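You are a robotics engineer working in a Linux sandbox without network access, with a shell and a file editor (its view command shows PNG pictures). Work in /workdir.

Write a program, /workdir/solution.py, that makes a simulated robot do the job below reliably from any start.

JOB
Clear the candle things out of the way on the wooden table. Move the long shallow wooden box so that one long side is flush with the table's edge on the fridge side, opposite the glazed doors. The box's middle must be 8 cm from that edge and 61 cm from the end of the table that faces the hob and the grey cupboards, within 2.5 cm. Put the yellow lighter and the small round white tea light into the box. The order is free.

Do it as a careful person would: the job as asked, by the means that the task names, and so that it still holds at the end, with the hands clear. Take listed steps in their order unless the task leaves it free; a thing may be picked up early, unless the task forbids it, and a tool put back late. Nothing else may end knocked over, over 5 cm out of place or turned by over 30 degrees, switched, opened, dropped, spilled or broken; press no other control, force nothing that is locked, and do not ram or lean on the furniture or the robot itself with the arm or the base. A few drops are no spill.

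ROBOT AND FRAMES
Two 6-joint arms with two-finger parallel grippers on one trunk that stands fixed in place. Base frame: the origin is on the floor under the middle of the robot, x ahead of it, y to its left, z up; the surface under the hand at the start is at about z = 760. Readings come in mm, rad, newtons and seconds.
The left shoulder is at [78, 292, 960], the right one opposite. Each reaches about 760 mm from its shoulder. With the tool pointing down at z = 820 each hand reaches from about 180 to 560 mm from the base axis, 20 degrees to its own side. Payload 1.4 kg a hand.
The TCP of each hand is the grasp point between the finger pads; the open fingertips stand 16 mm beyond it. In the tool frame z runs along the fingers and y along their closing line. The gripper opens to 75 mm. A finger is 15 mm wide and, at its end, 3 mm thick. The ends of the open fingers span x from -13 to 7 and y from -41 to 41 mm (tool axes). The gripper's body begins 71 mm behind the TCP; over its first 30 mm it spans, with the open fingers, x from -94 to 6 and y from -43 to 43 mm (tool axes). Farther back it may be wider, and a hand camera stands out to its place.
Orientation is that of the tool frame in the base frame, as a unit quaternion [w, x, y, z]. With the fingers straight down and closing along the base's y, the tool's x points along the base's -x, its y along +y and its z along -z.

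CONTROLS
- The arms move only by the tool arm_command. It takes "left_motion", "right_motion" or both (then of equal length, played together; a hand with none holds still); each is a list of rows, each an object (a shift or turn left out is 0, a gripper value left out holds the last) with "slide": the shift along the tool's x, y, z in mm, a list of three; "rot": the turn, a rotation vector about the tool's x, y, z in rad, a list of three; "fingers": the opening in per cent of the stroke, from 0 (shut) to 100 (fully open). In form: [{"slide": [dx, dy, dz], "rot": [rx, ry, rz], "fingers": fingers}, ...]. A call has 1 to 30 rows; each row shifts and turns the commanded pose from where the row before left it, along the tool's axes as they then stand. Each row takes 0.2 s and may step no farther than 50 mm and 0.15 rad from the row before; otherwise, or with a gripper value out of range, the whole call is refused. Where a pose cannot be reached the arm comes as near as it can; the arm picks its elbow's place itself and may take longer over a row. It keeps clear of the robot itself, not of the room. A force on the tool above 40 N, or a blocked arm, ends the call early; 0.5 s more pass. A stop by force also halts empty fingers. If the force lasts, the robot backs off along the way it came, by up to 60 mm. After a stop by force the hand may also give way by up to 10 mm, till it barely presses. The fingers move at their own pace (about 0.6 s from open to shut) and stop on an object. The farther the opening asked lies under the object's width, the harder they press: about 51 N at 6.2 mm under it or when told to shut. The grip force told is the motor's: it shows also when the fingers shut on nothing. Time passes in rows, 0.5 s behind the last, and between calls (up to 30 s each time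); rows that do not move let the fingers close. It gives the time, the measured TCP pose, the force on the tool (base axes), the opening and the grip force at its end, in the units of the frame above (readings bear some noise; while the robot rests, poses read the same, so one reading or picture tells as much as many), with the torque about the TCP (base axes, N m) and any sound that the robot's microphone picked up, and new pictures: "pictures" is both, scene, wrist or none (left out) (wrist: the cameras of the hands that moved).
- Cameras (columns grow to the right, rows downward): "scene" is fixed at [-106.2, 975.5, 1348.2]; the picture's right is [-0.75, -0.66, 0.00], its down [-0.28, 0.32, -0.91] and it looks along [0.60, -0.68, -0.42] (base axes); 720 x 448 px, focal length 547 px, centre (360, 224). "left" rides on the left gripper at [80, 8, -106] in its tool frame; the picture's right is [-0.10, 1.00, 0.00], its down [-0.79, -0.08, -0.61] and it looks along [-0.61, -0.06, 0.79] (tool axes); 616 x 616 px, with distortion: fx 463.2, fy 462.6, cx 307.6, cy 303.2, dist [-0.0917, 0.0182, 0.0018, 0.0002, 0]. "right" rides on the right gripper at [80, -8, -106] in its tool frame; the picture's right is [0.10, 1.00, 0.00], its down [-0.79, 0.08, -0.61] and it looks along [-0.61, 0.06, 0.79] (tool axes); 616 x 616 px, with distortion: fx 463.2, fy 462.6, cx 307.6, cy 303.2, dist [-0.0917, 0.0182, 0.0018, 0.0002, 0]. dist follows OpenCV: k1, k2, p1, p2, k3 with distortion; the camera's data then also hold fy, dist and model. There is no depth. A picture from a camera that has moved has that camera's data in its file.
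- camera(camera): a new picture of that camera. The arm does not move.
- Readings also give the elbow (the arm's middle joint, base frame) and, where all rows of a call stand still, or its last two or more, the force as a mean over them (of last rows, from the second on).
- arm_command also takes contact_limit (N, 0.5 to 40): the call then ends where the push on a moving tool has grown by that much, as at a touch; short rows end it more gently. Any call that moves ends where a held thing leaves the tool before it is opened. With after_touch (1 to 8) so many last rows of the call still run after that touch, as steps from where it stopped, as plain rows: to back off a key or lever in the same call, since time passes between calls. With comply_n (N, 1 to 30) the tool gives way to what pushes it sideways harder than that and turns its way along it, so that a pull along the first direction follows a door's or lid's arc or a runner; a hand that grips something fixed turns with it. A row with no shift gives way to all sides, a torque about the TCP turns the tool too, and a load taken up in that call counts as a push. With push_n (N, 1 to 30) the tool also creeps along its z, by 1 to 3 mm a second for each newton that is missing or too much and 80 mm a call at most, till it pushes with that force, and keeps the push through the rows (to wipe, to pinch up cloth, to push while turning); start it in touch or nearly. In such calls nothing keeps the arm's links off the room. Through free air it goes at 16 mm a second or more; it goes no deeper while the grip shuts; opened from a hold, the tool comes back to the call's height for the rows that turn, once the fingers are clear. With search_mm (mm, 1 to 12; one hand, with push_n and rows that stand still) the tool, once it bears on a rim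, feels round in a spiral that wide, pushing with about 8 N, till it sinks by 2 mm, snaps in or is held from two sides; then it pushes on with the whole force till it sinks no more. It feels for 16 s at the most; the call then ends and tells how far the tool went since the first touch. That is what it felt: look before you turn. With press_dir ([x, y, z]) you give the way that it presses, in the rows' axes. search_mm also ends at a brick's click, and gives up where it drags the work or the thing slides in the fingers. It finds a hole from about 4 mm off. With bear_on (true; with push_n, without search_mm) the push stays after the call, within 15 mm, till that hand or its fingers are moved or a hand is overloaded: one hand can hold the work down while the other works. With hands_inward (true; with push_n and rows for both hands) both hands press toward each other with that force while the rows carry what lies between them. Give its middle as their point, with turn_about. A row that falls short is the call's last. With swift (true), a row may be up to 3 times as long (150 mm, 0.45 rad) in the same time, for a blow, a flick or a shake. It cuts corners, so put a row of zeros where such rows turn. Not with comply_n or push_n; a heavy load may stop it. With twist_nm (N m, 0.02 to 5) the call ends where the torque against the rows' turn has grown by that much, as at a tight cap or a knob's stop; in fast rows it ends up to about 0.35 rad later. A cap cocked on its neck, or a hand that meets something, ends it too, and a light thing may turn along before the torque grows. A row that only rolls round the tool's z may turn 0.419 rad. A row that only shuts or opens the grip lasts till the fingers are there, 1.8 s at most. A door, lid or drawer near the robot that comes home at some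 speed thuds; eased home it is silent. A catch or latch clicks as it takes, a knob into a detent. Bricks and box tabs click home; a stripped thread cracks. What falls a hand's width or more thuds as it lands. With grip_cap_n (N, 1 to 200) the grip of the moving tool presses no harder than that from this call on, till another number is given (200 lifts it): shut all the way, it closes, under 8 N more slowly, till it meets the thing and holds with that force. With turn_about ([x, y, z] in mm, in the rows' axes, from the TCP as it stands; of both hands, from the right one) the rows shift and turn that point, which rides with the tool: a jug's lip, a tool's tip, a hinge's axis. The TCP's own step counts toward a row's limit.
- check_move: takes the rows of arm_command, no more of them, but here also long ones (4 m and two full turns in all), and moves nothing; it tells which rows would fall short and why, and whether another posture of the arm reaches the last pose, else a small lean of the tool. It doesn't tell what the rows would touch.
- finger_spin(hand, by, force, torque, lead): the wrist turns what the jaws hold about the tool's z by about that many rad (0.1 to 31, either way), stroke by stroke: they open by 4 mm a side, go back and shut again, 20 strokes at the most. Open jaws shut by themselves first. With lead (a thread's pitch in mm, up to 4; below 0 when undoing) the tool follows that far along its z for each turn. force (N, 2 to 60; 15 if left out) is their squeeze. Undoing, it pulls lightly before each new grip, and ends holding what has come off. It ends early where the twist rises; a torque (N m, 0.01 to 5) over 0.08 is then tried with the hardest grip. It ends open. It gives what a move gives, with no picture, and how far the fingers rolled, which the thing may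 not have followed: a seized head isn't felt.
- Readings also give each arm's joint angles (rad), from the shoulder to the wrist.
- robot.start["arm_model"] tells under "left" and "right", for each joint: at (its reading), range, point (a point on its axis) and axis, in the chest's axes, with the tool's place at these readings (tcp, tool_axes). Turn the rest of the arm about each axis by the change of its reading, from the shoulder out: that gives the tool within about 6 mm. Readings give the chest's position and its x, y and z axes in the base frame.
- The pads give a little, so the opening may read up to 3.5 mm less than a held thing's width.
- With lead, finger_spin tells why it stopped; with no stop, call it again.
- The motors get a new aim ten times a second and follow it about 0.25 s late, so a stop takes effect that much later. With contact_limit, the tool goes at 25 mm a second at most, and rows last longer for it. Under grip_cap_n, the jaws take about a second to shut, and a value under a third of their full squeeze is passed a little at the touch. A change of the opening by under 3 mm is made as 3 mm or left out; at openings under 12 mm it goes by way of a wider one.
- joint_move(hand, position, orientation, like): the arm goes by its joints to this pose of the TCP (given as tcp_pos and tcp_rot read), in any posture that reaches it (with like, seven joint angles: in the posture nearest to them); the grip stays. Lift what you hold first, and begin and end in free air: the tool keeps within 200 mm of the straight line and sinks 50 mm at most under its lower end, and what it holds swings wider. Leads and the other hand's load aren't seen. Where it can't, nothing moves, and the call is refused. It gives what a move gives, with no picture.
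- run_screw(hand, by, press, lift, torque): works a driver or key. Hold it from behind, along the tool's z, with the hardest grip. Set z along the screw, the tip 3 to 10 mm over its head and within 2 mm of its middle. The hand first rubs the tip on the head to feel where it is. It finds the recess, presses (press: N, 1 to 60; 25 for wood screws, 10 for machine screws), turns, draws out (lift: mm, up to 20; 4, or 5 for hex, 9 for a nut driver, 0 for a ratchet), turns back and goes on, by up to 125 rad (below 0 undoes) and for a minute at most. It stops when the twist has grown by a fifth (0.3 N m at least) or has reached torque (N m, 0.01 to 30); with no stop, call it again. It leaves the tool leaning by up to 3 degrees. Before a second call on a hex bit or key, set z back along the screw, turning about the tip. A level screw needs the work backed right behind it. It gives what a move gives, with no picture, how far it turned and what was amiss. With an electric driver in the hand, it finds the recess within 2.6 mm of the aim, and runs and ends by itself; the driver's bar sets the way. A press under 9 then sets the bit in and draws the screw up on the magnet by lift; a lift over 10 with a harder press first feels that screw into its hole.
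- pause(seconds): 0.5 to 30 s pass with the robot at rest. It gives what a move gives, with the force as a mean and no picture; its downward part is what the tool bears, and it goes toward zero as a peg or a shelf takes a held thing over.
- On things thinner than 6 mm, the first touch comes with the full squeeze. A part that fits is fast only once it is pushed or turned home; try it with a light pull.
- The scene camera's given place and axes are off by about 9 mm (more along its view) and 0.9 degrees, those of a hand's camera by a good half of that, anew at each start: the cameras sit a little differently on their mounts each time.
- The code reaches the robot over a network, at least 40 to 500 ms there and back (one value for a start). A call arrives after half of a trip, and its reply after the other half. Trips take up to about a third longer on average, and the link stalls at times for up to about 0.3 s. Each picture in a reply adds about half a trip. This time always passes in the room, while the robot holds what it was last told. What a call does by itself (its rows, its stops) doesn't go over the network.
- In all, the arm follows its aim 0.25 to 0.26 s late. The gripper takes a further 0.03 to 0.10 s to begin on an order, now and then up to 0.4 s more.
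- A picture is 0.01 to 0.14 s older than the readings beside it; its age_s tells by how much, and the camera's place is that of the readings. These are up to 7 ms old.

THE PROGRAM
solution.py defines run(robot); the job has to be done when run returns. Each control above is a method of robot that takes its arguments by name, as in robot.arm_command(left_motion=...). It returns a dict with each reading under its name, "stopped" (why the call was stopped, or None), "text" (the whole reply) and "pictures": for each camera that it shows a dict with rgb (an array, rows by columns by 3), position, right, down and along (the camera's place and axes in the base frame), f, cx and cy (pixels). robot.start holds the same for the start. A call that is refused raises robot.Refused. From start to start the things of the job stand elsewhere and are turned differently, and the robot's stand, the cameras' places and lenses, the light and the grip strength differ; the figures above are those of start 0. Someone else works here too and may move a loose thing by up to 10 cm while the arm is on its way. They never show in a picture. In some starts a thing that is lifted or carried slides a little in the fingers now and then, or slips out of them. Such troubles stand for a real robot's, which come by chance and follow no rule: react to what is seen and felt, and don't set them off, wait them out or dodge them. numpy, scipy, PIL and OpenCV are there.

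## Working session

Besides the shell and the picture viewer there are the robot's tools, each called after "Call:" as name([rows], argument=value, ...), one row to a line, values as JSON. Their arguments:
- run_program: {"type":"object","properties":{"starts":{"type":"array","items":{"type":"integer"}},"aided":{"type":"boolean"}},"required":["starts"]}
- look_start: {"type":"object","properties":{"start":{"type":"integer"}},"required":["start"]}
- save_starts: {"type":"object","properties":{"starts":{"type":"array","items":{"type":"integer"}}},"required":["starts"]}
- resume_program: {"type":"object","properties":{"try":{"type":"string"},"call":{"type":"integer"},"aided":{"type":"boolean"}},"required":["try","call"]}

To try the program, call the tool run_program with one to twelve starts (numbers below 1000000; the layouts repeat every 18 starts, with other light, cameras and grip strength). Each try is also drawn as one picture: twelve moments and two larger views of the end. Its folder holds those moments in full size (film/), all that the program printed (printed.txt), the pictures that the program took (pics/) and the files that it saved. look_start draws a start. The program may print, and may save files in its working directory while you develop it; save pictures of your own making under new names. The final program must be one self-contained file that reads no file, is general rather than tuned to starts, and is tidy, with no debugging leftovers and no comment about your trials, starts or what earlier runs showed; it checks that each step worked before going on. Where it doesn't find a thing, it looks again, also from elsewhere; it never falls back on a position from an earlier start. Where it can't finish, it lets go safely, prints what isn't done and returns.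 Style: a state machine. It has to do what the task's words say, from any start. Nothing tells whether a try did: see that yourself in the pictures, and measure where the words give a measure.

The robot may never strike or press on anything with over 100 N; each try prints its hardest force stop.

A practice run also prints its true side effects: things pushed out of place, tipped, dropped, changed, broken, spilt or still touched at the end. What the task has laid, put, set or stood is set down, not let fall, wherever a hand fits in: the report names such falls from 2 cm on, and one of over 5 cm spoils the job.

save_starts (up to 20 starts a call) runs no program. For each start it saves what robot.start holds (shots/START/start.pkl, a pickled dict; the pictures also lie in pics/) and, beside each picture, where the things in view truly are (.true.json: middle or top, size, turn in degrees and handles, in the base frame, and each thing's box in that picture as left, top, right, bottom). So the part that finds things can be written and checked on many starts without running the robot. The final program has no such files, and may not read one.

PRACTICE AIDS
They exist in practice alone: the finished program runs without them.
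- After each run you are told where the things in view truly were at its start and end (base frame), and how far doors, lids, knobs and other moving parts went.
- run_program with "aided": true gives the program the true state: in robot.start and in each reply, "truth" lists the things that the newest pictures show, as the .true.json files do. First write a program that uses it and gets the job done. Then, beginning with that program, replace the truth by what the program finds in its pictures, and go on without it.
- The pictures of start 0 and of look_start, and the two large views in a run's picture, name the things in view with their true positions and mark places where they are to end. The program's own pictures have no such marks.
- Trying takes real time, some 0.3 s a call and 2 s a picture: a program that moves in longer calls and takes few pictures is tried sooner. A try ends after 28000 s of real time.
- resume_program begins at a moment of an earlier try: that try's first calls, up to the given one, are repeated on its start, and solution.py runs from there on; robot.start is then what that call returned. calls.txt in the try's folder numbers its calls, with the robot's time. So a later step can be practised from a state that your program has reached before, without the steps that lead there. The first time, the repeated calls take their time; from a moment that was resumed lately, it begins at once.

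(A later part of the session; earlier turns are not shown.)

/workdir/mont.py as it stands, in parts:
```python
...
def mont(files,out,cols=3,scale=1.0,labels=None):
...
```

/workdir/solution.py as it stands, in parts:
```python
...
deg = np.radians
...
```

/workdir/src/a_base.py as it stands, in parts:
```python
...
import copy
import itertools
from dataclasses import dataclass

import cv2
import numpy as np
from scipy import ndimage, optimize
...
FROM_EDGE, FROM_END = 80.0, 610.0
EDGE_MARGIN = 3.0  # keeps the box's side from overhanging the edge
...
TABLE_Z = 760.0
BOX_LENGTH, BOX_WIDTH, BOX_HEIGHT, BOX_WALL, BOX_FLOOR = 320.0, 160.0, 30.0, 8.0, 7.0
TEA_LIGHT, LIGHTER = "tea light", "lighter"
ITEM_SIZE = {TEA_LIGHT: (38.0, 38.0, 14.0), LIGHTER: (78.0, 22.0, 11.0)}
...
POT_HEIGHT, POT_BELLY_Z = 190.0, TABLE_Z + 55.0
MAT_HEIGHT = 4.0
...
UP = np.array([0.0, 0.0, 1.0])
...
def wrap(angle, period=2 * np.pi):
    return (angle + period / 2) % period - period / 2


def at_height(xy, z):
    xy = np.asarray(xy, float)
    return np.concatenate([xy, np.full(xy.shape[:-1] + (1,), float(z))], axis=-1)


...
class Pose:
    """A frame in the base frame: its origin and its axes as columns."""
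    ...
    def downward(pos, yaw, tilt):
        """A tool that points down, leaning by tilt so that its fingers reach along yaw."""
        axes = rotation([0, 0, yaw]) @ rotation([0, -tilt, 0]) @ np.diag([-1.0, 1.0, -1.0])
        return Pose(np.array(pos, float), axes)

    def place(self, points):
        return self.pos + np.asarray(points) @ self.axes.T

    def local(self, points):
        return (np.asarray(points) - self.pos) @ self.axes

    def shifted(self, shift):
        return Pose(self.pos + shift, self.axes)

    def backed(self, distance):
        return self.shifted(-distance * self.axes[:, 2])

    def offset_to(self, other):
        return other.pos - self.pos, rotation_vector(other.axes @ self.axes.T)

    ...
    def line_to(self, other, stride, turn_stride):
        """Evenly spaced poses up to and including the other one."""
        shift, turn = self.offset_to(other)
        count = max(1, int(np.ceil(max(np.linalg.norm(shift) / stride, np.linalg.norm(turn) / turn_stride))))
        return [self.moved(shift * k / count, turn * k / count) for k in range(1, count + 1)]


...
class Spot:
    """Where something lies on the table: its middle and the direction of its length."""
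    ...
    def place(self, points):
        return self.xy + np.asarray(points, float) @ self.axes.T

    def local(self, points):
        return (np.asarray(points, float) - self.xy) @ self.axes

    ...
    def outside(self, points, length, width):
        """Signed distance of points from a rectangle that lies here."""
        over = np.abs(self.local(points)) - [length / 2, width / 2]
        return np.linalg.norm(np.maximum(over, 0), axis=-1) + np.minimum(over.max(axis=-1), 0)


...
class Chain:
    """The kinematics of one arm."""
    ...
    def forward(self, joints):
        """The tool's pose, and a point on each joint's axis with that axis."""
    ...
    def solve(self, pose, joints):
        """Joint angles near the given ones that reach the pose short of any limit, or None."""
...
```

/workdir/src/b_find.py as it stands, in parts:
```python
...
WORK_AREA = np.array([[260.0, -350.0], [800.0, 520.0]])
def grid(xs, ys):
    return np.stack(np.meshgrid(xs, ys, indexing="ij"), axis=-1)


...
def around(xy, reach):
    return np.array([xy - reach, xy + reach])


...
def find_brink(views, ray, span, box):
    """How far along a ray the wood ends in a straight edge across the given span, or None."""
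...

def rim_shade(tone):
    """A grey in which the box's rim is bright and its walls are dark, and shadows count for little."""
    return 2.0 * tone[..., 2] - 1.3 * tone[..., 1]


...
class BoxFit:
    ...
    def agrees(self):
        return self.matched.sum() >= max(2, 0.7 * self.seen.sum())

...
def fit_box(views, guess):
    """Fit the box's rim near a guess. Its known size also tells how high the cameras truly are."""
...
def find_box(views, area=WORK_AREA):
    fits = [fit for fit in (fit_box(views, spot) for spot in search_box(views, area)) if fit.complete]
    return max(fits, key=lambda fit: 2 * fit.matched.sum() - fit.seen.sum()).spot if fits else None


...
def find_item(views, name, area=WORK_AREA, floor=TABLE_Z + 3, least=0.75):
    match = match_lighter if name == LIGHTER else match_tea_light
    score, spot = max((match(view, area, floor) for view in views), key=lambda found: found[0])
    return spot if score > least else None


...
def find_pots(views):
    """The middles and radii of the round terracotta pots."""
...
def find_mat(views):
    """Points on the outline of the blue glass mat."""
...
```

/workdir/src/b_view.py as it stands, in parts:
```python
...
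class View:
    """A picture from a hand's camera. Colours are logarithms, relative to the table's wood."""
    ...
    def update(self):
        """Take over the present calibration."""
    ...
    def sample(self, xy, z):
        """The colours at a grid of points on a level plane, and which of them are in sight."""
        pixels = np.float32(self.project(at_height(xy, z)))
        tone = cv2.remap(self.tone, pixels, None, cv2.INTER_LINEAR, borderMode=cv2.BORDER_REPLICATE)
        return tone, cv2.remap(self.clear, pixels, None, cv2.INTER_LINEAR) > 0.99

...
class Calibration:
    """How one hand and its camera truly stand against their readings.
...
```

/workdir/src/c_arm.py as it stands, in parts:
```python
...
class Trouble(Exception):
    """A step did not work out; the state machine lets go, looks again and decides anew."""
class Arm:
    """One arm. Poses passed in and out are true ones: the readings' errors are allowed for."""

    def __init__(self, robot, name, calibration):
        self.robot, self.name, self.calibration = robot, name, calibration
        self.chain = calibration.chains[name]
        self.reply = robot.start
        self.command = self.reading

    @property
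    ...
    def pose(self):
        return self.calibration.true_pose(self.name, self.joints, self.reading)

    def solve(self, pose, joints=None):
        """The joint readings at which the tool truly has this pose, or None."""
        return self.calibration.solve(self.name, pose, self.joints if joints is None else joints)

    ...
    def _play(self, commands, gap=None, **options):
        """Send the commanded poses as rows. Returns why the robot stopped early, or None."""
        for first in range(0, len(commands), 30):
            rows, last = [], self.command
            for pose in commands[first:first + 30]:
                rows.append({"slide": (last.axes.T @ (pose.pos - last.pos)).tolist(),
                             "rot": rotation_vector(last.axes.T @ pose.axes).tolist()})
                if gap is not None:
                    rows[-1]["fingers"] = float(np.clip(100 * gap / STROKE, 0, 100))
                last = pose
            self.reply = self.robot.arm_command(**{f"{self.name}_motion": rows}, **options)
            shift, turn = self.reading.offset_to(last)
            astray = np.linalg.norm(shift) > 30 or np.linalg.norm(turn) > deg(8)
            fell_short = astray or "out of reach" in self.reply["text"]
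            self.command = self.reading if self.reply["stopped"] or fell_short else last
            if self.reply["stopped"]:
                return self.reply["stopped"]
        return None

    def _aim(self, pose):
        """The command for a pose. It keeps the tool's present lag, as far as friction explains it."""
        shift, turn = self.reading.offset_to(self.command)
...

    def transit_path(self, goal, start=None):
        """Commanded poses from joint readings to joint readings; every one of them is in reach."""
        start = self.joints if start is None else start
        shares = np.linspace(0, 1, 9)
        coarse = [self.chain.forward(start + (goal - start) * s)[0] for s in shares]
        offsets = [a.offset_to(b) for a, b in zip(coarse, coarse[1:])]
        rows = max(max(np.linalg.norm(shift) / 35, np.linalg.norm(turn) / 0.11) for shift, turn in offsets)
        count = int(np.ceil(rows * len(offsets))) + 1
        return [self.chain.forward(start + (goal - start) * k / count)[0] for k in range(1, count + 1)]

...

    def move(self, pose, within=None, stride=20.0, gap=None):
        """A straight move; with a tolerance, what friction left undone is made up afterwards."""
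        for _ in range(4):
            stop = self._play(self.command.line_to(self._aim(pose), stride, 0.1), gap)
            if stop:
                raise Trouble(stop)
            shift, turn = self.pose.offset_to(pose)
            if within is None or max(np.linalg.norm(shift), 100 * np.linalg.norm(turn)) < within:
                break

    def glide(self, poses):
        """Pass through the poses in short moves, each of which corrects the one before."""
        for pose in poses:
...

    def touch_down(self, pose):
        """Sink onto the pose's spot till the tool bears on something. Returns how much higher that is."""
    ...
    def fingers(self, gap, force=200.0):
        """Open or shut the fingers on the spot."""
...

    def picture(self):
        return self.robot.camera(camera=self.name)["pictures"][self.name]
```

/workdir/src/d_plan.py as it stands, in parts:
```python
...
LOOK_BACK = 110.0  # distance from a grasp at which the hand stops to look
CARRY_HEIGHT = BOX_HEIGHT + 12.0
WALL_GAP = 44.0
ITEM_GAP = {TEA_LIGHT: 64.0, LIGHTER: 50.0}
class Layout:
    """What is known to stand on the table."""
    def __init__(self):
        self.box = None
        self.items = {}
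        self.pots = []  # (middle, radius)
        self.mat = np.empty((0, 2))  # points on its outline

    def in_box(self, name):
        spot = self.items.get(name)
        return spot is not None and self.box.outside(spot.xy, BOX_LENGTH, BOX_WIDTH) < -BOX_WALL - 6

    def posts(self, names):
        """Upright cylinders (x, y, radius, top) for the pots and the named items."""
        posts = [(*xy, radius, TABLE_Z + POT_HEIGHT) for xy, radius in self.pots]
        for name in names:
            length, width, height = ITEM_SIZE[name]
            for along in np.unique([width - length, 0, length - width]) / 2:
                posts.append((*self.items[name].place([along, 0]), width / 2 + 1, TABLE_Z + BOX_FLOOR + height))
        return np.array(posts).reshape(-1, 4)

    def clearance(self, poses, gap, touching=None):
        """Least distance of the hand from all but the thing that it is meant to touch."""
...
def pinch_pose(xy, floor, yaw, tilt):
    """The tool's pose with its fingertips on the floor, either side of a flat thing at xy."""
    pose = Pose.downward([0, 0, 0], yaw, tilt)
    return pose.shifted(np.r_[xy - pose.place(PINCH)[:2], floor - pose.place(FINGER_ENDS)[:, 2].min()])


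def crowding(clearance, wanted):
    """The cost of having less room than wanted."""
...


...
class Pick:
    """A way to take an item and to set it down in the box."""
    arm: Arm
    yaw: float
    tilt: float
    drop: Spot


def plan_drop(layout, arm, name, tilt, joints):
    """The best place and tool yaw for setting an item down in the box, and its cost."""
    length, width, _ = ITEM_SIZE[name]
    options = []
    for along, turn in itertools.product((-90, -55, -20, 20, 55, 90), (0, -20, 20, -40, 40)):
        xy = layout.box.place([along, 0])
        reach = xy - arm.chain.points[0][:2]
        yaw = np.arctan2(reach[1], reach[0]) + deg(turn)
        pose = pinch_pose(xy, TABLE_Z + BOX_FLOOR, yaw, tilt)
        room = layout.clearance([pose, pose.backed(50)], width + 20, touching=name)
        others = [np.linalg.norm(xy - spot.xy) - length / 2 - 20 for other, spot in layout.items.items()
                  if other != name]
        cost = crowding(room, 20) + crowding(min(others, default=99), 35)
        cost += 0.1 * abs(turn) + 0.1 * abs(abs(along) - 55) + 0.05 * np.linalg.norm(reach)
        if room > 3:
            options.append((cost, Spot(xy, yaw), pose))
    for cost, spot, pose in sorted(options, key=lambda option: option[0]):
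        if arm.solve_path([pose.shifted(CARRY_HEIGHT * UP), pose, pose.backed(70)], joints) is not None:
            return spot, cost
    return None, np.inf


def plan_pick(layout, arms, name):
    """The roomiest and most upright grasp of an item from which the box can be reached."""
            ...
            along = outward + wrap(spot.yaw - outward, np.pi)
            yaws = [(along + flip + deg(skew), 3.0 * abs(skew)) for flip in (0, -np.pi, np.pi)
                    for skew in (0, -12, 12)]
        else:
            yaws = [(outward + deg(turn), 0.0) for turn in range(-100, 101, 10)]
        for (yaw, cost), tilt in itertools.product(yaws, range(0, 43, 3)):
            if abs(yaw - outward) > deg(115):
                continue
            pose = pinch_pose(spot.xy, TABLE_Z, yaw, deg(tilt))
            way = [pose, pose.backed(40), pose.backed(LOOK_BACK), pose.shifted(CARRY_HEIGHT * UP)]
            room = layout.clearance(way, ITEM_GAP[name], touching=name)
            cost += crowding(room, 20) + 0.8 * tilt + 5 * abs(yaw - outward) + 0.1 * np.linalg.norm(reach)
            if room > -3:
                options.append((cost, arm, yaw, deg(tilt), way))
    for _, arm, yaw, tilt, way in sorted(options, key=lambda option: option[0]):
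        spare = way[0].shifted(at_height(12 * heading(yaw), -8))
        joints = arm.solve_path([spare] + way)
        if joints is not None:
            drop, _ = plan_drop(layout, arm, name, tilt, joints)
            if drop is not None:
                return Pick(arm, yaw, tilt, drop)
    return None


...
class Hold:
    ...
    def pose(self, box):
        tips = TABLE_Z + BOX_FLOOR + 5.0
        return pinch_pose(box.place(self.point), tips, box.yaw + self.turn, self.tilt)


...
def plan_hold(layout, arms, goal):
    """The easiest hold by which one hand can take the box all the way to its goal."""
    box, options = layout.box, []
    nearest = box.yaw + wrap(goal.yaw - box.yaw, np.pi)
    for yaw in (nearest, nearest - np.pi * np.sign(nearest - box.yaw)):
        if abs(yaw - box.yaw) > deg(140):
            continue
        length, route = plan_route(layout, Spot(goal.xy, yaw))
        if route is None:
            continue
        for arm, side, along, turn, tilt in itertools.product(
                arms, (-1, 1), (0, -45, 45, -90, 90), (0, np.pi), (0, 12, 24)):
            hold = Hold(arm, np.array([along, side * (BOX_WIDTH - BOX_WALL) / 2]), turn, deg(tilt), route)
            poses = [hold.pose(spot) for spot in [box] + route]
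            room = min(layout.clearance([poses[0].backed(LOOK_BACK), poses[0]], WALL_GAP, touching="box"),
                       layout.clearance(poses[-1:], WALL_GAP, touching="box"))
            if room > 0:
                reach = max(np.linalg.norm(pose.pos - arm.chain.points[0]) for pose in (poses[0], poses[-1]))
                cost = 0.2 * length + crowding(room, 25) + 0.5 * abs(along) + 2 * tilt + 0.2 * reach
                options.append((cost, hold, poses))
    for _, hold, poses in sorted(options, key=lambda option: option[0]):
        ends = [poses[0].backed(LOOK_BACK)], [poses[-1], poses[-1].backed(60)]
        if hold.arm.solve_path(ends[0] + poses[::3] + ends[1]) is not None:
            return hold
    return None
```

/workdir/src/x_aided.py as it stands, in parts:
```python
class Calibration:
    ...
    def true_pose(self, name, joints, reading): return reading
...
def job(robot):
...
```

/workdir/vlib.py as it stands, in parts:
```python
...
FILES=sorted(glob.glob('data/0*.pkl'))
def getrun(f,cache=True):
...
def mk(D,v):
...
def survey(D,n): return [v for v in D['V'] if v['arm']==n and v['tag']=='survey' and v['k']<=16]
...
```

View /workdir/pics/m.png

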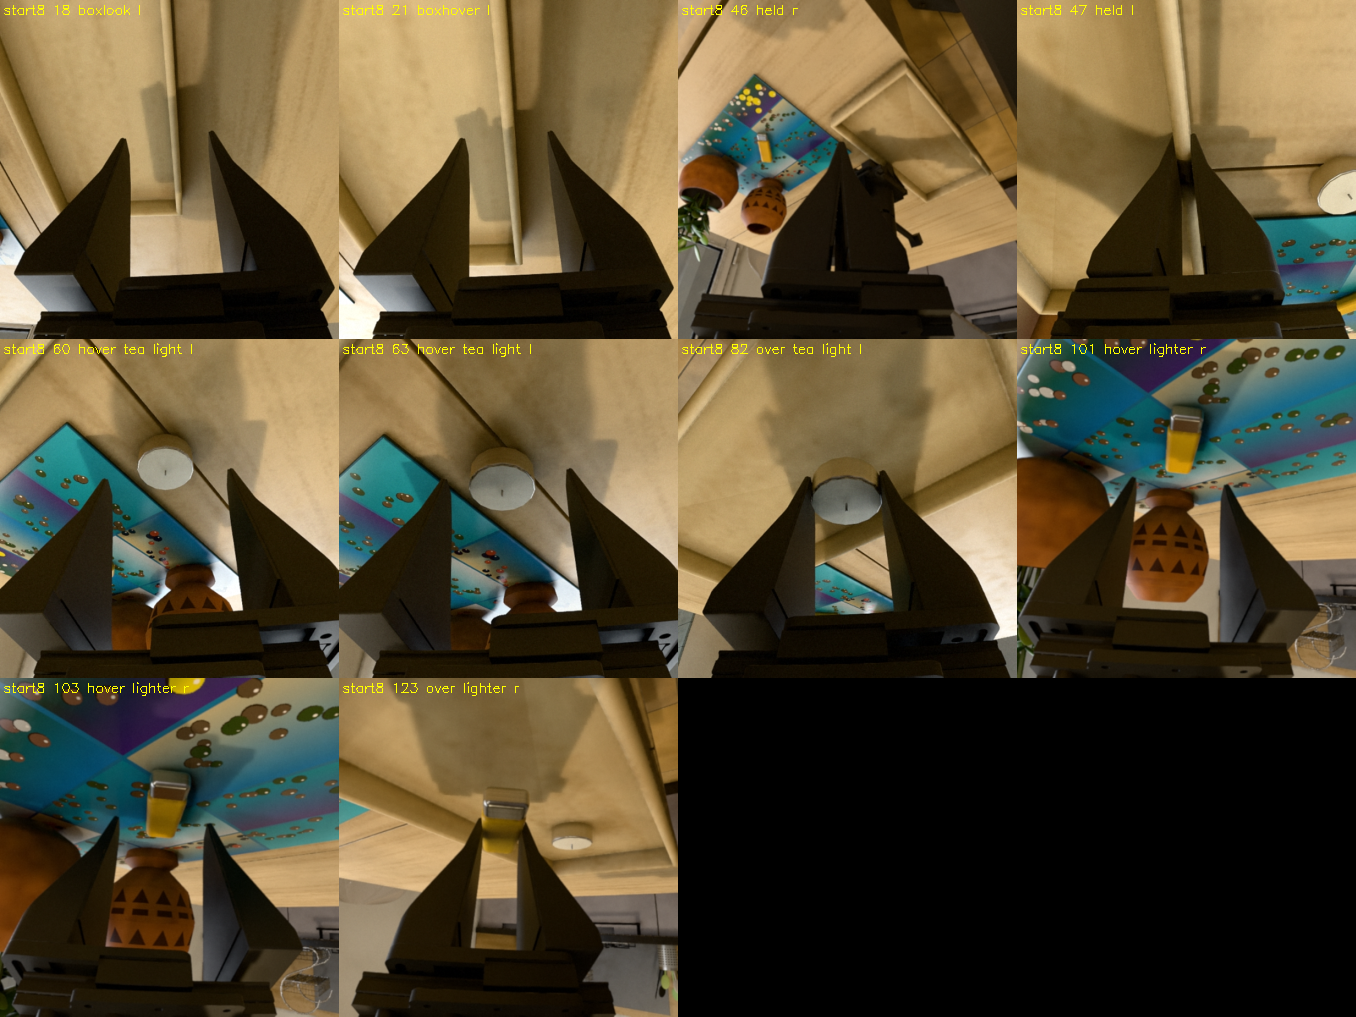

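```bash
cd /workdir && cat > t_cov.py <<'E'
from vlib import *
D=getrun(FILES[0],False)
def fake(n,x,y,z,yaw,tilt):
    w=mk(D,survey(D,n)[0]); c=w.calibration.chain; q=c.solve(Pose.downward([x,y,z],deg(yaw),deg(tilt)),c.rest)
    if q is None: return None
    w.joints=q; w.update(); return w
P=eval(sys.argv[1]); ims=[];lab=[]
for p in P:
    w=fake(*p); xs=np.arange(850,150,-3.); ys=np.arange(780,-400,-3.)
    im=np.zeros((len(xs),len(ys),3),np.uint8)
    if w is not None:
        im[...,1]=120*w.sample(grid(xs,ys),780)[1]; im[...,0]=120*w.sample(grid(xs,ys),815)[1]
    px=lambda x,y:(int((780-y)/3),int((850-x)/3))
    for ty in(280,380):
        cv2.rectangle(im,px(249,ty-273-160),px(409,ty-273+160),(255,255,255)); cv2.circle(im,px(662,ty-382),17,(0,0,255)); cv2.circle(im,px(690,ty-505),20,(0,0,255)); cv2.circle(im,px(564,ty-465),5,(0,255,255)); cv2.line(im,px(246,ty+337),px(850,ty+337),(200,200,200))
    cv2.rectangle(im,px(490,-22),px(646,154),(255,255,0)); cv2.rectangle(im,px(364,121),px(523,326),(255,0,255)); cv2.line(im,px(246,780),px(246,-400),(200,200,200))
    ims.append(im); lab.append(str(p))
    if w is not None: print(p,np.degrees(w.joints).round(),w.camera.pos.round())
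mont(ims,'pics/m.png',3,1.0,lab); print(np.degrees(D['cal']['left'].chain.limits).round().tolist())
E
python t_cov.py "[('left',230,490,1025,12,4),('left',230,330,1025,5,4),('left',250,57,1020,0,2),('left',330,220,1085,-30,33),('left',330,300,1070,-10,25),('left',270,327,1040,-42,8),('right',230,-120,1010,5,4),('right',330,-200,1085,15,33),('right',270,-213,1040,42,8),('left',300,340,1060,-75,22),('right',330,-60,1085,10,28),('left',350,60,1070,-10,28)]"
```

```text
('left', 230, 490, 1025, 12, 4) [-44.   2.  92.  83.  88. -32.] [ 144.  480. 1126.]
('left', 230, 330, 1025, 5, 4) [ -9. -15. 106.  84.  90.  -4.] [ 143.  331. 1126.]
('left', 250, 57, 1020, 0, 2) [47. 14. 79. 85. 91. 47.] [ 167.   65. 1124.]
('left', 330, 220, 1085, -30, 33) [ 13. -14.  95.  66.  81. -14.] [ 226.  289. 1131.]
('left', 330, 300, 1070, -10, 25) [ -1. -10.  94.  72.  85. -10.] [ 216.  328. 1133.]
('left', 270, 327, 1040, -42, 8) [ -3. -10.  99.  85.  84. -45.] [ 206.  395. 1134.]
('right', 230, -120, 1010, 5, 4) [42. -0. 98. 80. 92. 37.] [ 145. -135. 1111.]
('right', 330, -200, 1085, 15, 33) [ 22. -13.  95.  65.  94.   5.] [ 212. -240. 1132.]
('right', 270, -213, 1040, 42, 8) [ 24.  -6.  96.  83.  88. -18.] [ 206. -281. 1135.]
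('right', 330, -60, 1085, 10, 28) [ 45.  10.  70.  76. 106.  32.] [ 213.  -89. 1142.]
('left', 350, 60, 1070, -10, 28) [ 43.  12.  71.  72. 105.  30.] [ 233.   89. 1127.]
[[-148.0, 173.0], [-88.0, 118.0], [2.0, 175.0], [-88.0, 88.0], [2.0, 178.0], [-118.0, 118.0]]
```

View /workdir/pics/m.png

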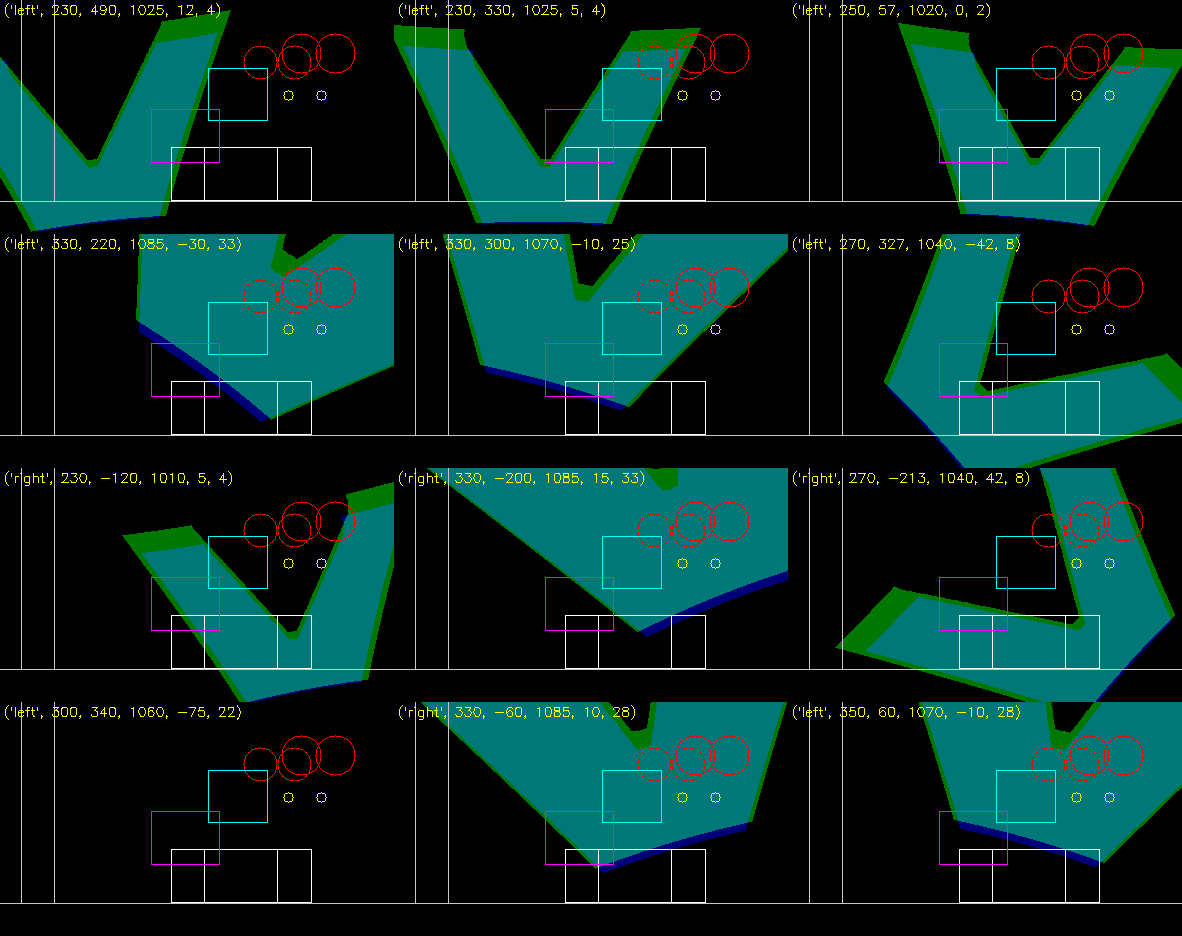

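```bash
cd /workdir && python t_cov.py "[('left',230,500,1025,12,8),('left',260,280,1050,0,17),('left',240,57,1025,0,9),('left',270,327,1050,-45,16),('left',260,327,1060,-55,22),('left',250,327,1050,-35,16),('right',270,-213,1050,45,16),('right',260,-213,1060,55,22),('right',240,-60,1025,0,9)]"
```

```text
('left', 230, 500, 1025, 12, 8) [-47.   1.  93.  80.  85. -35.] [ 137.  489. 1119.]
('left', 260, 280, 1050, 0, 17) [  6. -19. 103.  79.  92.   6.] [ 153.  288. 1129.]
('left', 240, 57, 1025, 0, 9) [51.  8. 84. 82. 97. 51.] [ 145.   65. 1118.]
('left', 270, 327, 1050, -45, 16) [ -8. -14.  99.  85.  77. -52.] [ 201.  407. 1130.]
('left', 250, 327, 1050, -35, 16) [ -9. -18. 103.  84.  79. -43.] [ 168.  394. 1130.]
('right', 270, -213, 1050, 45, 16) [ 22. -12.  98.  79.  84. -22.] [ 201. -293. 1131.]
('right', 260, -213, 1060, 55, 22) [ 20. -17. 101.  79.  78. -33.] [ 201. -311. 1129.]
('right', 240, -60, 1025, 0, 9) [51.  8. 85. 82. 97. 50.] [ 145.  -68. 1118.]
[[-148.0, 173.0], [-88.0, 118.0], [2.0, 175.0], [-88.0, 88.0], [2.0, 178.0], [-118.0, 118.0]]
```

View /workdir/pics/m.png

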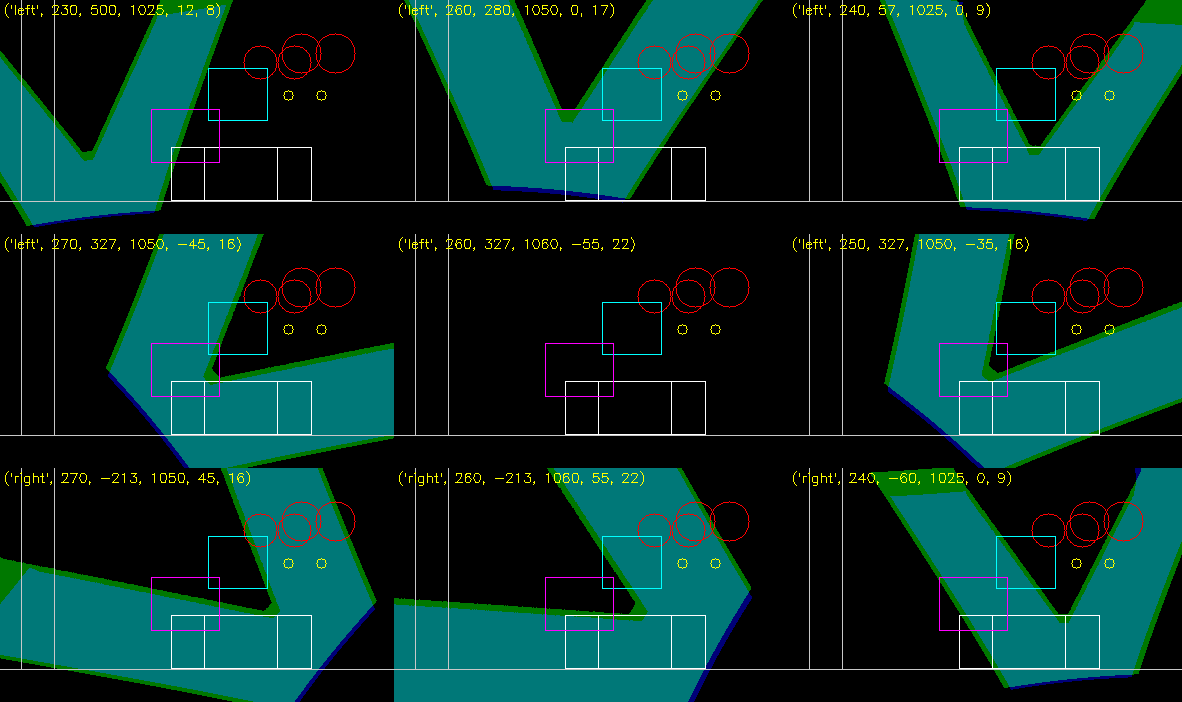

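```bash
cd /workdir && cp src/c_arm.py exp/c_arm_old.py && cp src/d_plan.py exp/d_plan_old.py && mv src/x_aided.py exp/ && python - <<'E'
s=open('src/c_arm.py').read()
s=s.replace('''    def __init__(self, robot, name, calibration):
        self.robot, self.name, self.calibration = robot, name, calibration
        self.chain = calibration.chains[name]
        self.reply = robot.start
        self.command = self.reading
''','''    def __init__(self, robot, name):
        self.robot, self.name, self.reply = robot, name, robot.start
        chest = Pose(np.array(self.reply["chest position"], float), np.array(self.reply["chest axes"], float).T)
        self.chain = Chain(self.reply["arm_model"][name], chest)
        self.shoulder = self.chain.points[0]
        self.calibration = Calibration(self.chain)
        self.command = self.reading
''')
s=s.replace("return self.calibration.true_pose(self.name, self.joints, self.reading)","return self.calibration.chain.forward(self.joints)[0]")
s=s.replace("return self.calibration.solve(self.name, pose, self.joints if joints is None else joints)","return self.calibration.chain.solve(pose, self.joints if joints is None else joints)")
a=s.index("    def transit_path"); b=s.index("    def move(")
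s=s[:a]+'''    def sweep(self, goal):
        """Joint readings, a row apart, on the straight way from the present ones to the goal."""
        coarse = [self.chain.forward(joints)[0] for joints in np.linspace(self.joints, goal, 9)]
        offsets = [a.offset_to(b) for a, b in zip(coarse, coarse[1:])]
        rows = max(max(np.linalg.norm(shift) / 35, np.linalg.norm(turn) / 0.11) for shift, turn in offsets)
        return np.linspace(self.joints, goal, int(np.ceil(rows * len(offsets))) + 2)[1:]

    def transit(self, pose, gap=None):
        """A longer move through free air."""
        goal = self.solve(pose)
        if goal is None:
            raise Trouble(f"the {self.name} hand cannot reach a pose on its way")
        path = [self.chain.forward(joints)[0] for joints in self.sweep(goal)]
        self._play(self.command.line_to(path[0], 45, 0.14) + path[1:], gap)

'''+s[b:]
s=s.replace('''"""Send the commanded poses as rows. Returns why the robot stopped early, or None."""''','''"""Send the commanded poses as rows."""''')
s=s.replace('''                return self.reply["stopped"]
        return None
''','''                raise Trouble(self.reply["stopped"])
''')
s=s.replace('''            stop = self._play(self.command.line_to(self._aim(pose), stride, 0.1), gap)
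            if stop:
                raise Trouble(stop)
''','''            self._play(self.command.line_to(self._aim(pose), stride, 0.1))
''')
s=s.replace("def move(self, pose, within=None, stride=20.0, gap=None):","def move(self, pose, within=None, stride=20.0):")
s=s.replace('''    def picture(self):
        return self.robot.camera(camera=self.name)["pictures"][self.name]
''','''    def look(self):
        picture = self.robot.camera(camera=self.name)["pictures"][self.name]
        return View(picture, self.calibration, self.joints, self.gap)

    def stand_at(self, post, middle):
        """Go to a look-out with shut fingers. Returns whether it is in reach."""
        x, aside, z, inward, tilt = post
        side = np.sign(self.shoulder[1])
        for lower in (0, 30, 60):
            pose = Pose.downward([x, middle + side * aside, z - lower], -side * deg(inward), deg(tilt))
            if self.solve(pose) is not None:
                if np.linalg.norm(pose.pos - self.pose.pos) > 20 or self.gap > 3:
                    self.transit(pose, gap=0)
                return True
        return False
''')
open('src/c_arm.py','w').write(s)
s=open('src/d_plan.py').read()
s=s.replace("arm.chain.points[0]","arm.shoulder")
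s=s.replace('''        self.mat = np.empty((0, 2))  # points on its outline

''','''        self.mat = np.empty((0, 2))  # points on its outline
        self.failures = []  # tool poses of grasps that did not work out

    def floor(self, xy):
        """The height of what a thing at this place lies on."""
        if self.box.outside(xy, BOX_LENGTH, BOX_WIDTH) < 0:
            return TABLE_Z + BOX_FLOOR
        on_mat = len(self.mat) > 2 and cv2.pointPolygonTest(np.float32(self.mat), tuple(xy), False) > 0
        return TABLE_Z + MAT_HEIGHT * on_mat

    def distrust(self, pose):
        """The cost of a grasp for being like one that failed."""
        offsets = [pose.offset_to(failed) for failed in self.failures]
        return 30.0 * sum(np.linalg.norm(shift) < 25 and np.linalg.norm(turn) < deg(12) for shift, turn in offsets)

''')
s=s.replace("posts = [(*xy, radius, TABLE_Z + POT_HEIGHT) for xy, radius in self.pots]","posts = [(*xy, radius + 6, TABLE_Z + POT_HEIGHT) for xy, radius in self.pots]")
s=s.replace('''            pose = pinch_pose(spot.xy, TABLE_Z, yaw, deg(tilt))
''','''            pose = pinch_pose(spot.xy, layout.floor(spot.xy), yaw, deg(tilt))
''')
s=s.replace('''            cost += crowding(room, 20) + 0.8 * tilt + 5 * abs(yaw - outward) + 0.1 * np.linalg.norm(reach)
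''','''            cost += crowding(room, 20) + 0.8 * tilt + 5 * abs(yaw - outward) + 0.1 * np.linalg.norm(reach)
            cost += layout.distrust(pose)
''')
s=s.replace('''            drop, _ = plan_drop(layout, arm, name, tilt, joints)
            if drop is not None:
                return Pick(arm, yaw, tilt, drop)
''','''            if plan_drop(layout, arm, name, tilt, joints) is not None:
                return Pick(arm, name, yaw - spot.yaw, tilt)
''')
s=s.replace('''    """A way to take an item and to set it down in the box."""
    arm: Arm
    yaw: float
    tilt: float
    drop: Spot
''','''    """A way to take an item."""
    arm: Arm
    name: str
    turn: float  # the tool's yaw against the item's
    tilt: float

    def pose(self, spot, floor):
        return pinch_pose(spot.xy, floor, spot.yaw + self.turn, self.tilt)
''')
s=s.replace('''"""The best place and tool yaw for setting an item down in the box, and its cost."""''','''"""The tool's pose at the best place in the box for setting an item down, or None."""''')
s=s.replace("            options.append((cost, Spot(xy, yaw), pose))\n    for cost, spot, pose in","            options.append((cost + layout.distrust(pose), pose))\n    for _, pose in")
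s=s.replace("            return spot, cost\n    return None, np.inf","            return pose\n    return None")
s=s.replace('''        tips = TABLE_Z + BOX_FLOOR + 5.0
        return pinch_pose(box.place(self.point), tips, box.yaw + self.turn, self.tilt)''','''        return pinch_pose(box.place(self.point), TABLE_Z + BOX_FLOOR, box.yaw + self.turn, self.tilt)''')
s=s.replace('''                cost = 0.2 * length + crowding(room, 25) + 0.5 * abs(along) + 2 * tilt + 0.2 * reach
''','''                cost = 0.2 * length + crowding(room, 25) + 0.5 * abs(along) + 2 * tilt + 0.2 * reach
                cost += layout.distrust(poses[0]) + max(0.0, 300 - min(pose.pos[0] for pose in poses))
''')
open('src/d_plan.py','w').write(s)
E
cat > src/e_job.py <<'E'


# ---------------------------------------------------------------------------- the job

# Look-outs: x, distance to the arm's own side, z, and in degrees the yaw to the other side and the tilt.
SURVEY_POSTS = {"right": [(240, 90, 1025, 5, 7), (330, 200, 1085, 15, 33), (270, 240, 1050, 45, 16)],
                "left": [(230, 500, 1025, -12, 8), (260, 280, 1050, 0, 17), (330, 220, 1085, 30, 33),
                         (240, 190, 1020, 12, 5), (240, 50, 1025, 0, 7)]}
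MORE_SURVEY_POSTS = {"right": [(330, 60, 1085, 10, 28), (240, 200, 1025, 0, 7)],
                     "left": [(230, 400, 1025, 0, 6), (250, 580, 1000, -5, 8), (330, 300, 1070, 10, 25)]}
# These are counted from the box's goal.
REST = (270, 270, 1050, 45, 16)
WATCH_POSTS = [REST, (300, 280, 1080, 42, 30), (260, 270, 1050, 10, 18)]
CHECK_POSTS = [(240, 0, 1025, 0, 9), (330, 170, 1085, 30, 33), (260, 230, 1050, 0, 17), (340, 30, 1075, 0, 28)]

GRIP_FORCE = 20.0
HELD_GAPS = {"box": (4.0, 11.0), TEA_LIGHT: (30.0, 41.0), LIGHTER: (8.0, 26.0)}
MAX_TRIES, MAX_TROUBLES = 8, 20


class State(Enum):
    SURVEY, LOOK, DECIDE = auto(), auto(), auto()
    GRASP_BOX, SLIDE_BOX = auto(), auto()
    PICK, CARRY, WATCH_BOX, SET_DOWN = auto(), auto(), auto(), auto()
    RECOVER, FINISH, END = auto(), auto(), auto()


class Job:
    """The state machine. Each state is the method of that name and returns the next state."""

    def __init__(self, robot):
        self.robot = robot
        self.arms = self.left, self.right = Arm(robot, "left"), Arm(robot, "right")
        self.layout = Layout()
        self.goal = None
        self.tries = Counter()
        self.box_placed = False
        self.plan = None  # the Hold or Pick under way
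        self.bias = np.zeros(3)  # where the working hand finds things, against where they were seen from above
        self.drop = None
        self.holding = False

    def run(self):
        state = State.SURVEY
        while state is not State.END:
            try:
                state = getattr(self, state.name.lower())()
            except (Trouble, self.robot.Refused) as trouble:
                print(f"{state.name}: {trouble}")
                self.tries["troubles"] += 1
                state = State.RECOVER if self.tries["troubles"] <= MAX_TROUBLES + 2 else State.FINISH

    def pictures(self, arm, posts, middle=0.0):
        """One picture from each of the look-outs that the arm can reach."""
        for post in posts:
            if arm.stand_at(post, middle):
                yield arm.look()

    def rest(self, arm):
        arm.stand_at(REST, 0.0 if self.goal is None else self.goal.xy[1])

    def box_error(self):
        box = self.layout.box
        return box.distance(self.goal), abs(wrap(box.yaw - self.goal.yaw, np.pi))

    def survey(self):
        """Calibrate the hands, measure the table and find what stands on it."""
        layout, views = self.layout, {arm: [] for arm in self.arms}
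        for posts in (SURVEY_POSTS, MORE_SURVEY_POSTS):
            self.rest(self.left) if posts is MORE_SURVEY_POSTS else None
            for arm in (self.right, self.left):
                views[arm] += self.pictures(arm, posts[arm.name])
            if posts is SURVEY_POSTS:
                for arm in self.arms:
                    arm.calibration.fit(views[arm])
            everything = views[self.left] + views[self.right]
            layout.box = find_box(views[self.left])
            layout.pots, layout.mat = find_pots(everything), find_mat(everything)
            self.note_items(everything)
            self.goal = layout.box and find_goal(views[self.left], layout.box)
            if self.goal is not None:
                return State.DECIDE if len(layout.items) == len(ITEM_SIZE) else State.LOOK
        return State.FINISH

    def note_items(self, views):
        for name in ITEM_SIZE.keys() - self.layout.items.keys():
            spot = find_item(views, name)
            if spot is not None:
                self.layout.items[name] = spot

    def look(self):
        """Find the box and the items anew, from as many sides as it takes."""
        layout = self.layout
        layout.box, layout.items = None, {}
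        for arm in self.arms:
            views = []
            for view in self.pictures(arm, CHECK_POSTS + WATCH_POSTS[::-1], self.goal.xy[1]):
                views.append(view)
                layout.box = layout.box or find_box(views)
                self.note_items([view])
                if layout.box is not None and len(layout.items) == len(ITEM_SIZE):
                    return State.DECIDE
        return State.FINISH if layout.box is None else State.DECIDE

    def decide(self):
        """Choose the next step: the box first, unless an item is in its way."""
        distance, angle = self.box_error()
        leeway = 1.0 + 0.6 * self.box_placed + 0.25 * max(0, self.tries["box"] - 2)
        self.box_placed = distance < 7.0 * leeway and angle < deg(1.8) * leeway
        loose = [name for name in ITEM_SIZE if name in self.layout.items and not self.layout.in_box(name)]
        for name in ([] if self.box_placed else ["box"]) + loose:
            if self.tries[name] < MAX_TRIES:
                for arm in self.arms:
                    self.rest(arm)
                self.plan = (plan_hold(self.layout, self.arms, self.goal) if name == "box"
                             else plan_pick(self.layout, self.arms, name))
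                if self.plan is not None:
                    self.tries[name] += 1
                    return State.GRASP_BOX if name == "box" else State.PICK
        return State.FINISH

    def grip(self, name, force=200.0):
        arm = self.plan.arm
        self.holding = True
        arm.fingers(0, force)
        self.check_grip(name)

    def check_grip(self, name):
        least, most = HELD_GAPS[name]
        if not least < self.plan.arm.gap < most:
            self.layout.failures.append(self.plan.arm.pose)
            raise Trouble(f"the fingers do not hold the {name}")

    def release(self):
        """Open the fingers where they are and draw the hand back."""
        arm = self.plan.arm
        if self.holding:
            arm.fingers(max(arm.gap + 20, 34.0))
            self.holding = False
        arm.move(arm.pose.backed(70), within=10)
        self.rest(arm)

    def grasp_box(self):
        """Close in on the box's wall, looking on the way, and take hold of it."""
        hold, box = self.plan, self.layout.box
        arm = hold.arm
        arm.transit(hold.pose(box).backed(LOOK_BACK), WALL_GAP)
        for back, leeway in ((60.0, 18.0), (30.0, 10.0)):
            fit = fit_box([arm.look()], box)
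            if not fit.agrees or fit.spot.distance(box) > leeway:
                raise Trouble("the box is no longer where it was")
            box = fit.spot
            arm.move(hold.pose(box).backed(back), within=3)
        arm.move(hold.pose(box).shifted(14 * UP))
        height = arm.touch_down(hold.pose(box))
        if height > 15:
            raise Trouble("a finger has come down on the box's rim")
        arm.move(hold.pose(box).shifted((height + 4) * UP), within=2.5, stride=10)
        self.grip("box")
        self.bias = np.r_[box.xy - self.layout.box.xy, height + 4]
        return State.SLIDE_BOX

    def slide_box(self):
        hold = self.plan
        poses = [hold.pose(spot).shifted(self.bias) for spot in hold.route[1:-1:2] + hold.route[-1:]]
        hold.arm.glide(poses)
        hold.arm.move(poses[-1], within=2)
        self.release()
        return State.LOOK

    def sight_item(self, spot, floor, reach, least):
        """The item as the working hand sees it near the spot."""
        found = find_item([self.plan.arm.look()], self.plan.name, around(spot.xy, reach), floor, least)
        if found is None:
            raise Trouble(f"the {self.plan.name} is no longer where it was")
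        return Spot(found.xy, spot.yaw + wrap(found.yaw - spot.yaw, np.pi))

    def pick(self):
        """Close in on the item, looking on the way, feel for the table beside it and grip it."""
        pick = self.plan
        arm, spot = pick.arm, self.layout.items[pick.name]
        floor = expected_floor = self.layout.floor(spot.xy)
        arm.transit(pick.pose(spot, floor).backed(LOOK_BACK), ITEM_GAP[pick.name])
        spot = self.sight_item(spot, floor, 25.0, 0.55)
        arm.move(pick.pose(spot, floor).backed(50), within=2.5)
        spot = self.sight_item(spot, floor, 16.0, 0.35)
        arm.move(pick.pose(spot, floor).backed(22), within=2.5)
        for _ in range(3):
            floor += arm.touch_down(pick.pose(spot, floor))
            spot = self.sight_item(spot, floor, 22.0, 0.35)
            along, across = Spot(arm.pose.pos[:2], spot.yaw + pick.turn).local(pick.pose(spot, floor).pos[:2])
            print("   down", round(floor - expected_floor, 1), round(along, 1), round(across, 1))  # DEBUG
            if abs(along) < (12.0 if pick.name == LIGHTER else 5.0) and abs(across) < 7.0:
                self.bias = (floor - expected_floor) * UP
                self.grip(pick.name, GRIP_FORCE)
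                return State.CARRY
            arm.move(arm.pose.shifted(8 * UP), within=3)
            arm.move(pick.pose(spot, floor).shifted(8 * UP), within=2.5)
        self.layout.failures.append(arm.pose)
        raise Trouble(f"the fingers do not get round the {pick.name}")

    def carry(self):
        """Take the item over the box, low enough that a slip does no harm."""
        pick = self.plan
        arm = pick.arm
        height = (self.plan.pose(Spot(np.zeros(2)), TABLE_Z + CARRY_HEIGHT).pos + self.bias)[2]
        arm.move(Pose(at_height(arm.pose.pos[:2], height), arm.pose.axes), within=3, stride=10)
        self.check_grip(pick.name)
        self.drop = plan_drop(self.layout, arm, pick.name, pick.tilt, arm.joints)
        if self.drop is None:
            raise Trouble(f"the {arm.name} hand cannot take the {pick.name} to the box")
        arm.glide([Pose(at_height(self.drop.pos[:2], height), self.drop.axes)])
        return State.WATCH_BOX

    def watch_box(self):
        """Let the free hand see whether the box is still under the item."""
        box, views = self.layout.box, []
        free = self.right if self.plan.arm is self.left else self.left
        for view in self.pictures(free, WATCH_POSTS, self.goal.xy[1]):
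            views.append(view)
            fit = fit_box(views, box)
            if fit.agrees and fit.matched.sum() >= 4 and fit.spot.distance(box) < 20:
                return State.SET_DOWN
            found = find_box(views, around(box.xy, 130.0))
            if found is not None:
                self.layout.move_box(found)
                return State.CARRY
        return State.SET_DOWN

    def set_down(self):
        pick = self.plan
        self.check_grip(pick.name)
        drop = self.drop.shifted(self.bias)
        pick.arm.move(drop.shifted(18 * UP))
        if pick.arm.touch_down(drop) > 15 and self.tries["set down"] < MAX_TRIES:
            self.tries["set down"] += 1
            self.layout.failures.append(self.drop)
            return State.CARRY
        self.release()
        return State.LOOK

    def recover(self):
        """Set down what is held, let go and bring both hands back."""
        if self.plan is not None and self.plan.arm.pose.pos[2] < TABLE_Z + POT_HEIGHT:
            arm = self.plan.arm
            if self.holding and arm.gap > HELD_GAPS["box"][0] and isinstance(self.plan, Pick):
                arm.touch_down(arm.pose)
            self.release()
        for arm in self.arms:
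            self.rest(arm)
        if self.tries["troubles"] > MAX_TROUBLES:
            return State.FINISH
        return State.SURVEY if self.goal is None else State.LOOK

    def finish(self):
        """Tell what the last look has shown."""
        undone = [f"the {name} is not in the box" for name in ITEM_SIZE if not self.layout.in_box(name)]
        if self.layout.box is None or self.goal is None:
            undone.insert(0, "the box or the table's edges cannot be found")
        elif not self.box_placed:
            undone.insert(0, f"the box is {self.box_error()[0]:.0f} mm from its place")
        print("Not done: " + "; ".join(undone) if undone else "Done: the box is in its place with both things in it")
        return State.END


def run(robot):
    Job(robot).run()
E
python - <<'E'
s=open('/workdir/src/a_base.py').read()
s=s.replace("import itertools\nfrom dataclasses import dataclass\n","import itertools\nfrom collections import Counter\nfrom dataclasses import dataclass\nfrom enum import Enum, auto\n")
open('/workdir/src/a_base.py','w').write(s)
s=open('/workdir/src/b_find.py').read()
s=s.replace('''def rim_shade(tone):''','''def find_goal(views, box):
    """The box's place, measured from the table's end on the left and from its near edge, or None."""
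    to_end = Spot(np.array([WORK_AREA[0, 0], 250.0]), np.pi / 2)
    end = find_brink(views, to_end, (-350, 0), box)
    if end is None:
        return None
    to_edge = Spot(np.array([450.0, to_end.xy[1] + end - FROM_END]), np.pi)
    edge = find_brink(views, to_edge, (-280, 280), box)
    if edge is None:
        return None
    return Spot(to_edge.place([edge - FROM_EDGE - EDGE_MARGIN, 0]), np.pi / 2)


def rim_shade(tone):''')
s=s.replace("return self.matched.sum() >= max(2, 0.7 * self.seen.sum())","return self.matched.sum() >= max(1, 0.7 * self.seen.sum())")
open('/workdir/src/b_find.py','w').write(s)
s=open('/workdir/src/d_plan.py').read()
s=s.replace('''        spot = self.items.get(name)
        return spot is not None and self.box.outside(spot.xy, BOX_LENGTH, BOX_WIDTH) < -BOX_WALL - 6
''','''        known = self.box is not None and name in self.items
        return known and self.box.outside(self.items[name].xy, BOX_LENGTH, BOX_WIDTH) < -BOX_WALL - 6

    def move_box(self, spot):
        """Note the box's new place; what lies in it has gone along."""
        spot = Spot(spot.xy, self.box.yaw + wrap(spot.yaw - self.box.yaw, np.pi))
        for name in filter(self.in_box, self.items):
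            item = self.items[name]
            self.items[name] = Spot(spot.place(self.box.local(item.xy)), item.yaw + spot.yaw - self.box.yaw)
        self.box = spot
''')
open('/workdir/src/d_plan.py','w').write(s)
E
cat > src/z_debug.py <<'E'


class _Tap:
    def __init__(s, robot):
        s.r, s.start, s.Refused, s.tag, s.log = robot, robot.start, robot.Refused, '', [dict(robot.start, tag='start')]
        s.trace = []
    def __getattr__(s, name):
        def call(**kw):
            r = getattr(s.r, name)(**kw)
            d = dict(s.log[-1] if name == 'camera' else {}); d.update(r, tag=s.tag, call=name); d.pop('arm_model', None); d['args'] = kw; s.log.append(d)
            for h in ('left', 'right'):
                if h + '_motion' in kw:
                    s.trace.append(f"{len(s.log)-1} {s.tag} t{r['time_s']} {h} n{len(kw[h+'_motion'])} {r[h+'_tcp_pos']} F{r[h+'_wrist_force']} gap {r[h+'_finger_gap']} {(r['stopped'] or '')[:110]} {[l[:150] for l in r['text'].splitlines() if 'reach' in l or 'sound' in l]}")
            if name == 'camera': s.trace.append(f"{len(s.log)-1} {s.tag} camera {kw['camera']}")
            return r
        return call


def run(robot):
    import pickle, traceback
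    np.set_printoptions(precision=1, suppress=True, linewidth=160)
    tap = _Tap(robot); job = Job(tap); notes = []
    def spy(name):
        f = getattr(job, name)
        def g():
            tap.tag = name; n = f(); lay = job.layout
            s = f"== {name}->{n.name} call {len(tap.log)-1}"
            if name in ('survey', 'look', 'watch_box'):
                s += f" box {lay.box and np.r_[lay.box.xy, np.degrees(lay.box.yaw)]} " + " ".join(f"{k[:3]} {np.r_[v.xy, np.degrees(v.yaw)]}" for k, v in lay.items.items())
            if name == 'survey': s += f" goal {job.goal and job.goal.xy} pots {[np.r_[p, r].round() for p, r in lay.pots]}"
            if name == 'decide' and n.name != 'FINISH':
                p = job.plan; s += f" {p.arm.name} turn {np.degrees(p.turn):.0f} tilt {np.degrees(p.tilt):.0f} {getattr(p, 'point', '')}"
            if name in ('grasp_box', 'pick'): s += f" bias {job.bias} gap {job.plan.arm.gap}"
            tap.trace.append(s)
            if name == 'finish': print(dict(job.tries), 'goal', job.goal and job.goal.xy, 'box', lay.box and lay.box.xy)
            return n
        setattr(job, name, g)
    for st in State:
        if st is not State.END: spy(st.name.lower())
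    import builtins
    def _print(*a):
        t = ' '.join(map(str, a)); tap.trace.append('!! ' + t)
        if not t.startswith('  '): builtins.print(t[:130])
    globals()['print'] = _print
    try: job.run()
    finally:
        cal = {a.name: (a.chain.rest - a.calibration.chain.rest, a.calibration.camera_shift, a.calibration.camera_turn, a.calibration.wood) for a in job.arms}
        pickle.dump(tap.log, open('log.pkl', 'wb')); pickle.dump(cal, open('cal.pkl', 'wb')); open('trace.txt', 'w').write('\n'.join(tap.trace))
E
cat > build.sh <<'E'
#!/bin/bash
cd /workdir
if [ "$1" = final ]; then cat src/a_base.py src/b_view.py src/b_find.py src/c_arm.py src/d_plan.py src/e_job.py | grep -v '# DEBUG' > solution.py
else cat src/a_base.py src/b_view.py src/b_find.py src/c_arm.py src/d_plan.py src/e_job.py src/z_debug.py > solution.py; fi
python -c "import solution" && wc -l solution.py
E
chmod +x build.sh; ./build.sh
```

```text
1276 solution.py
```

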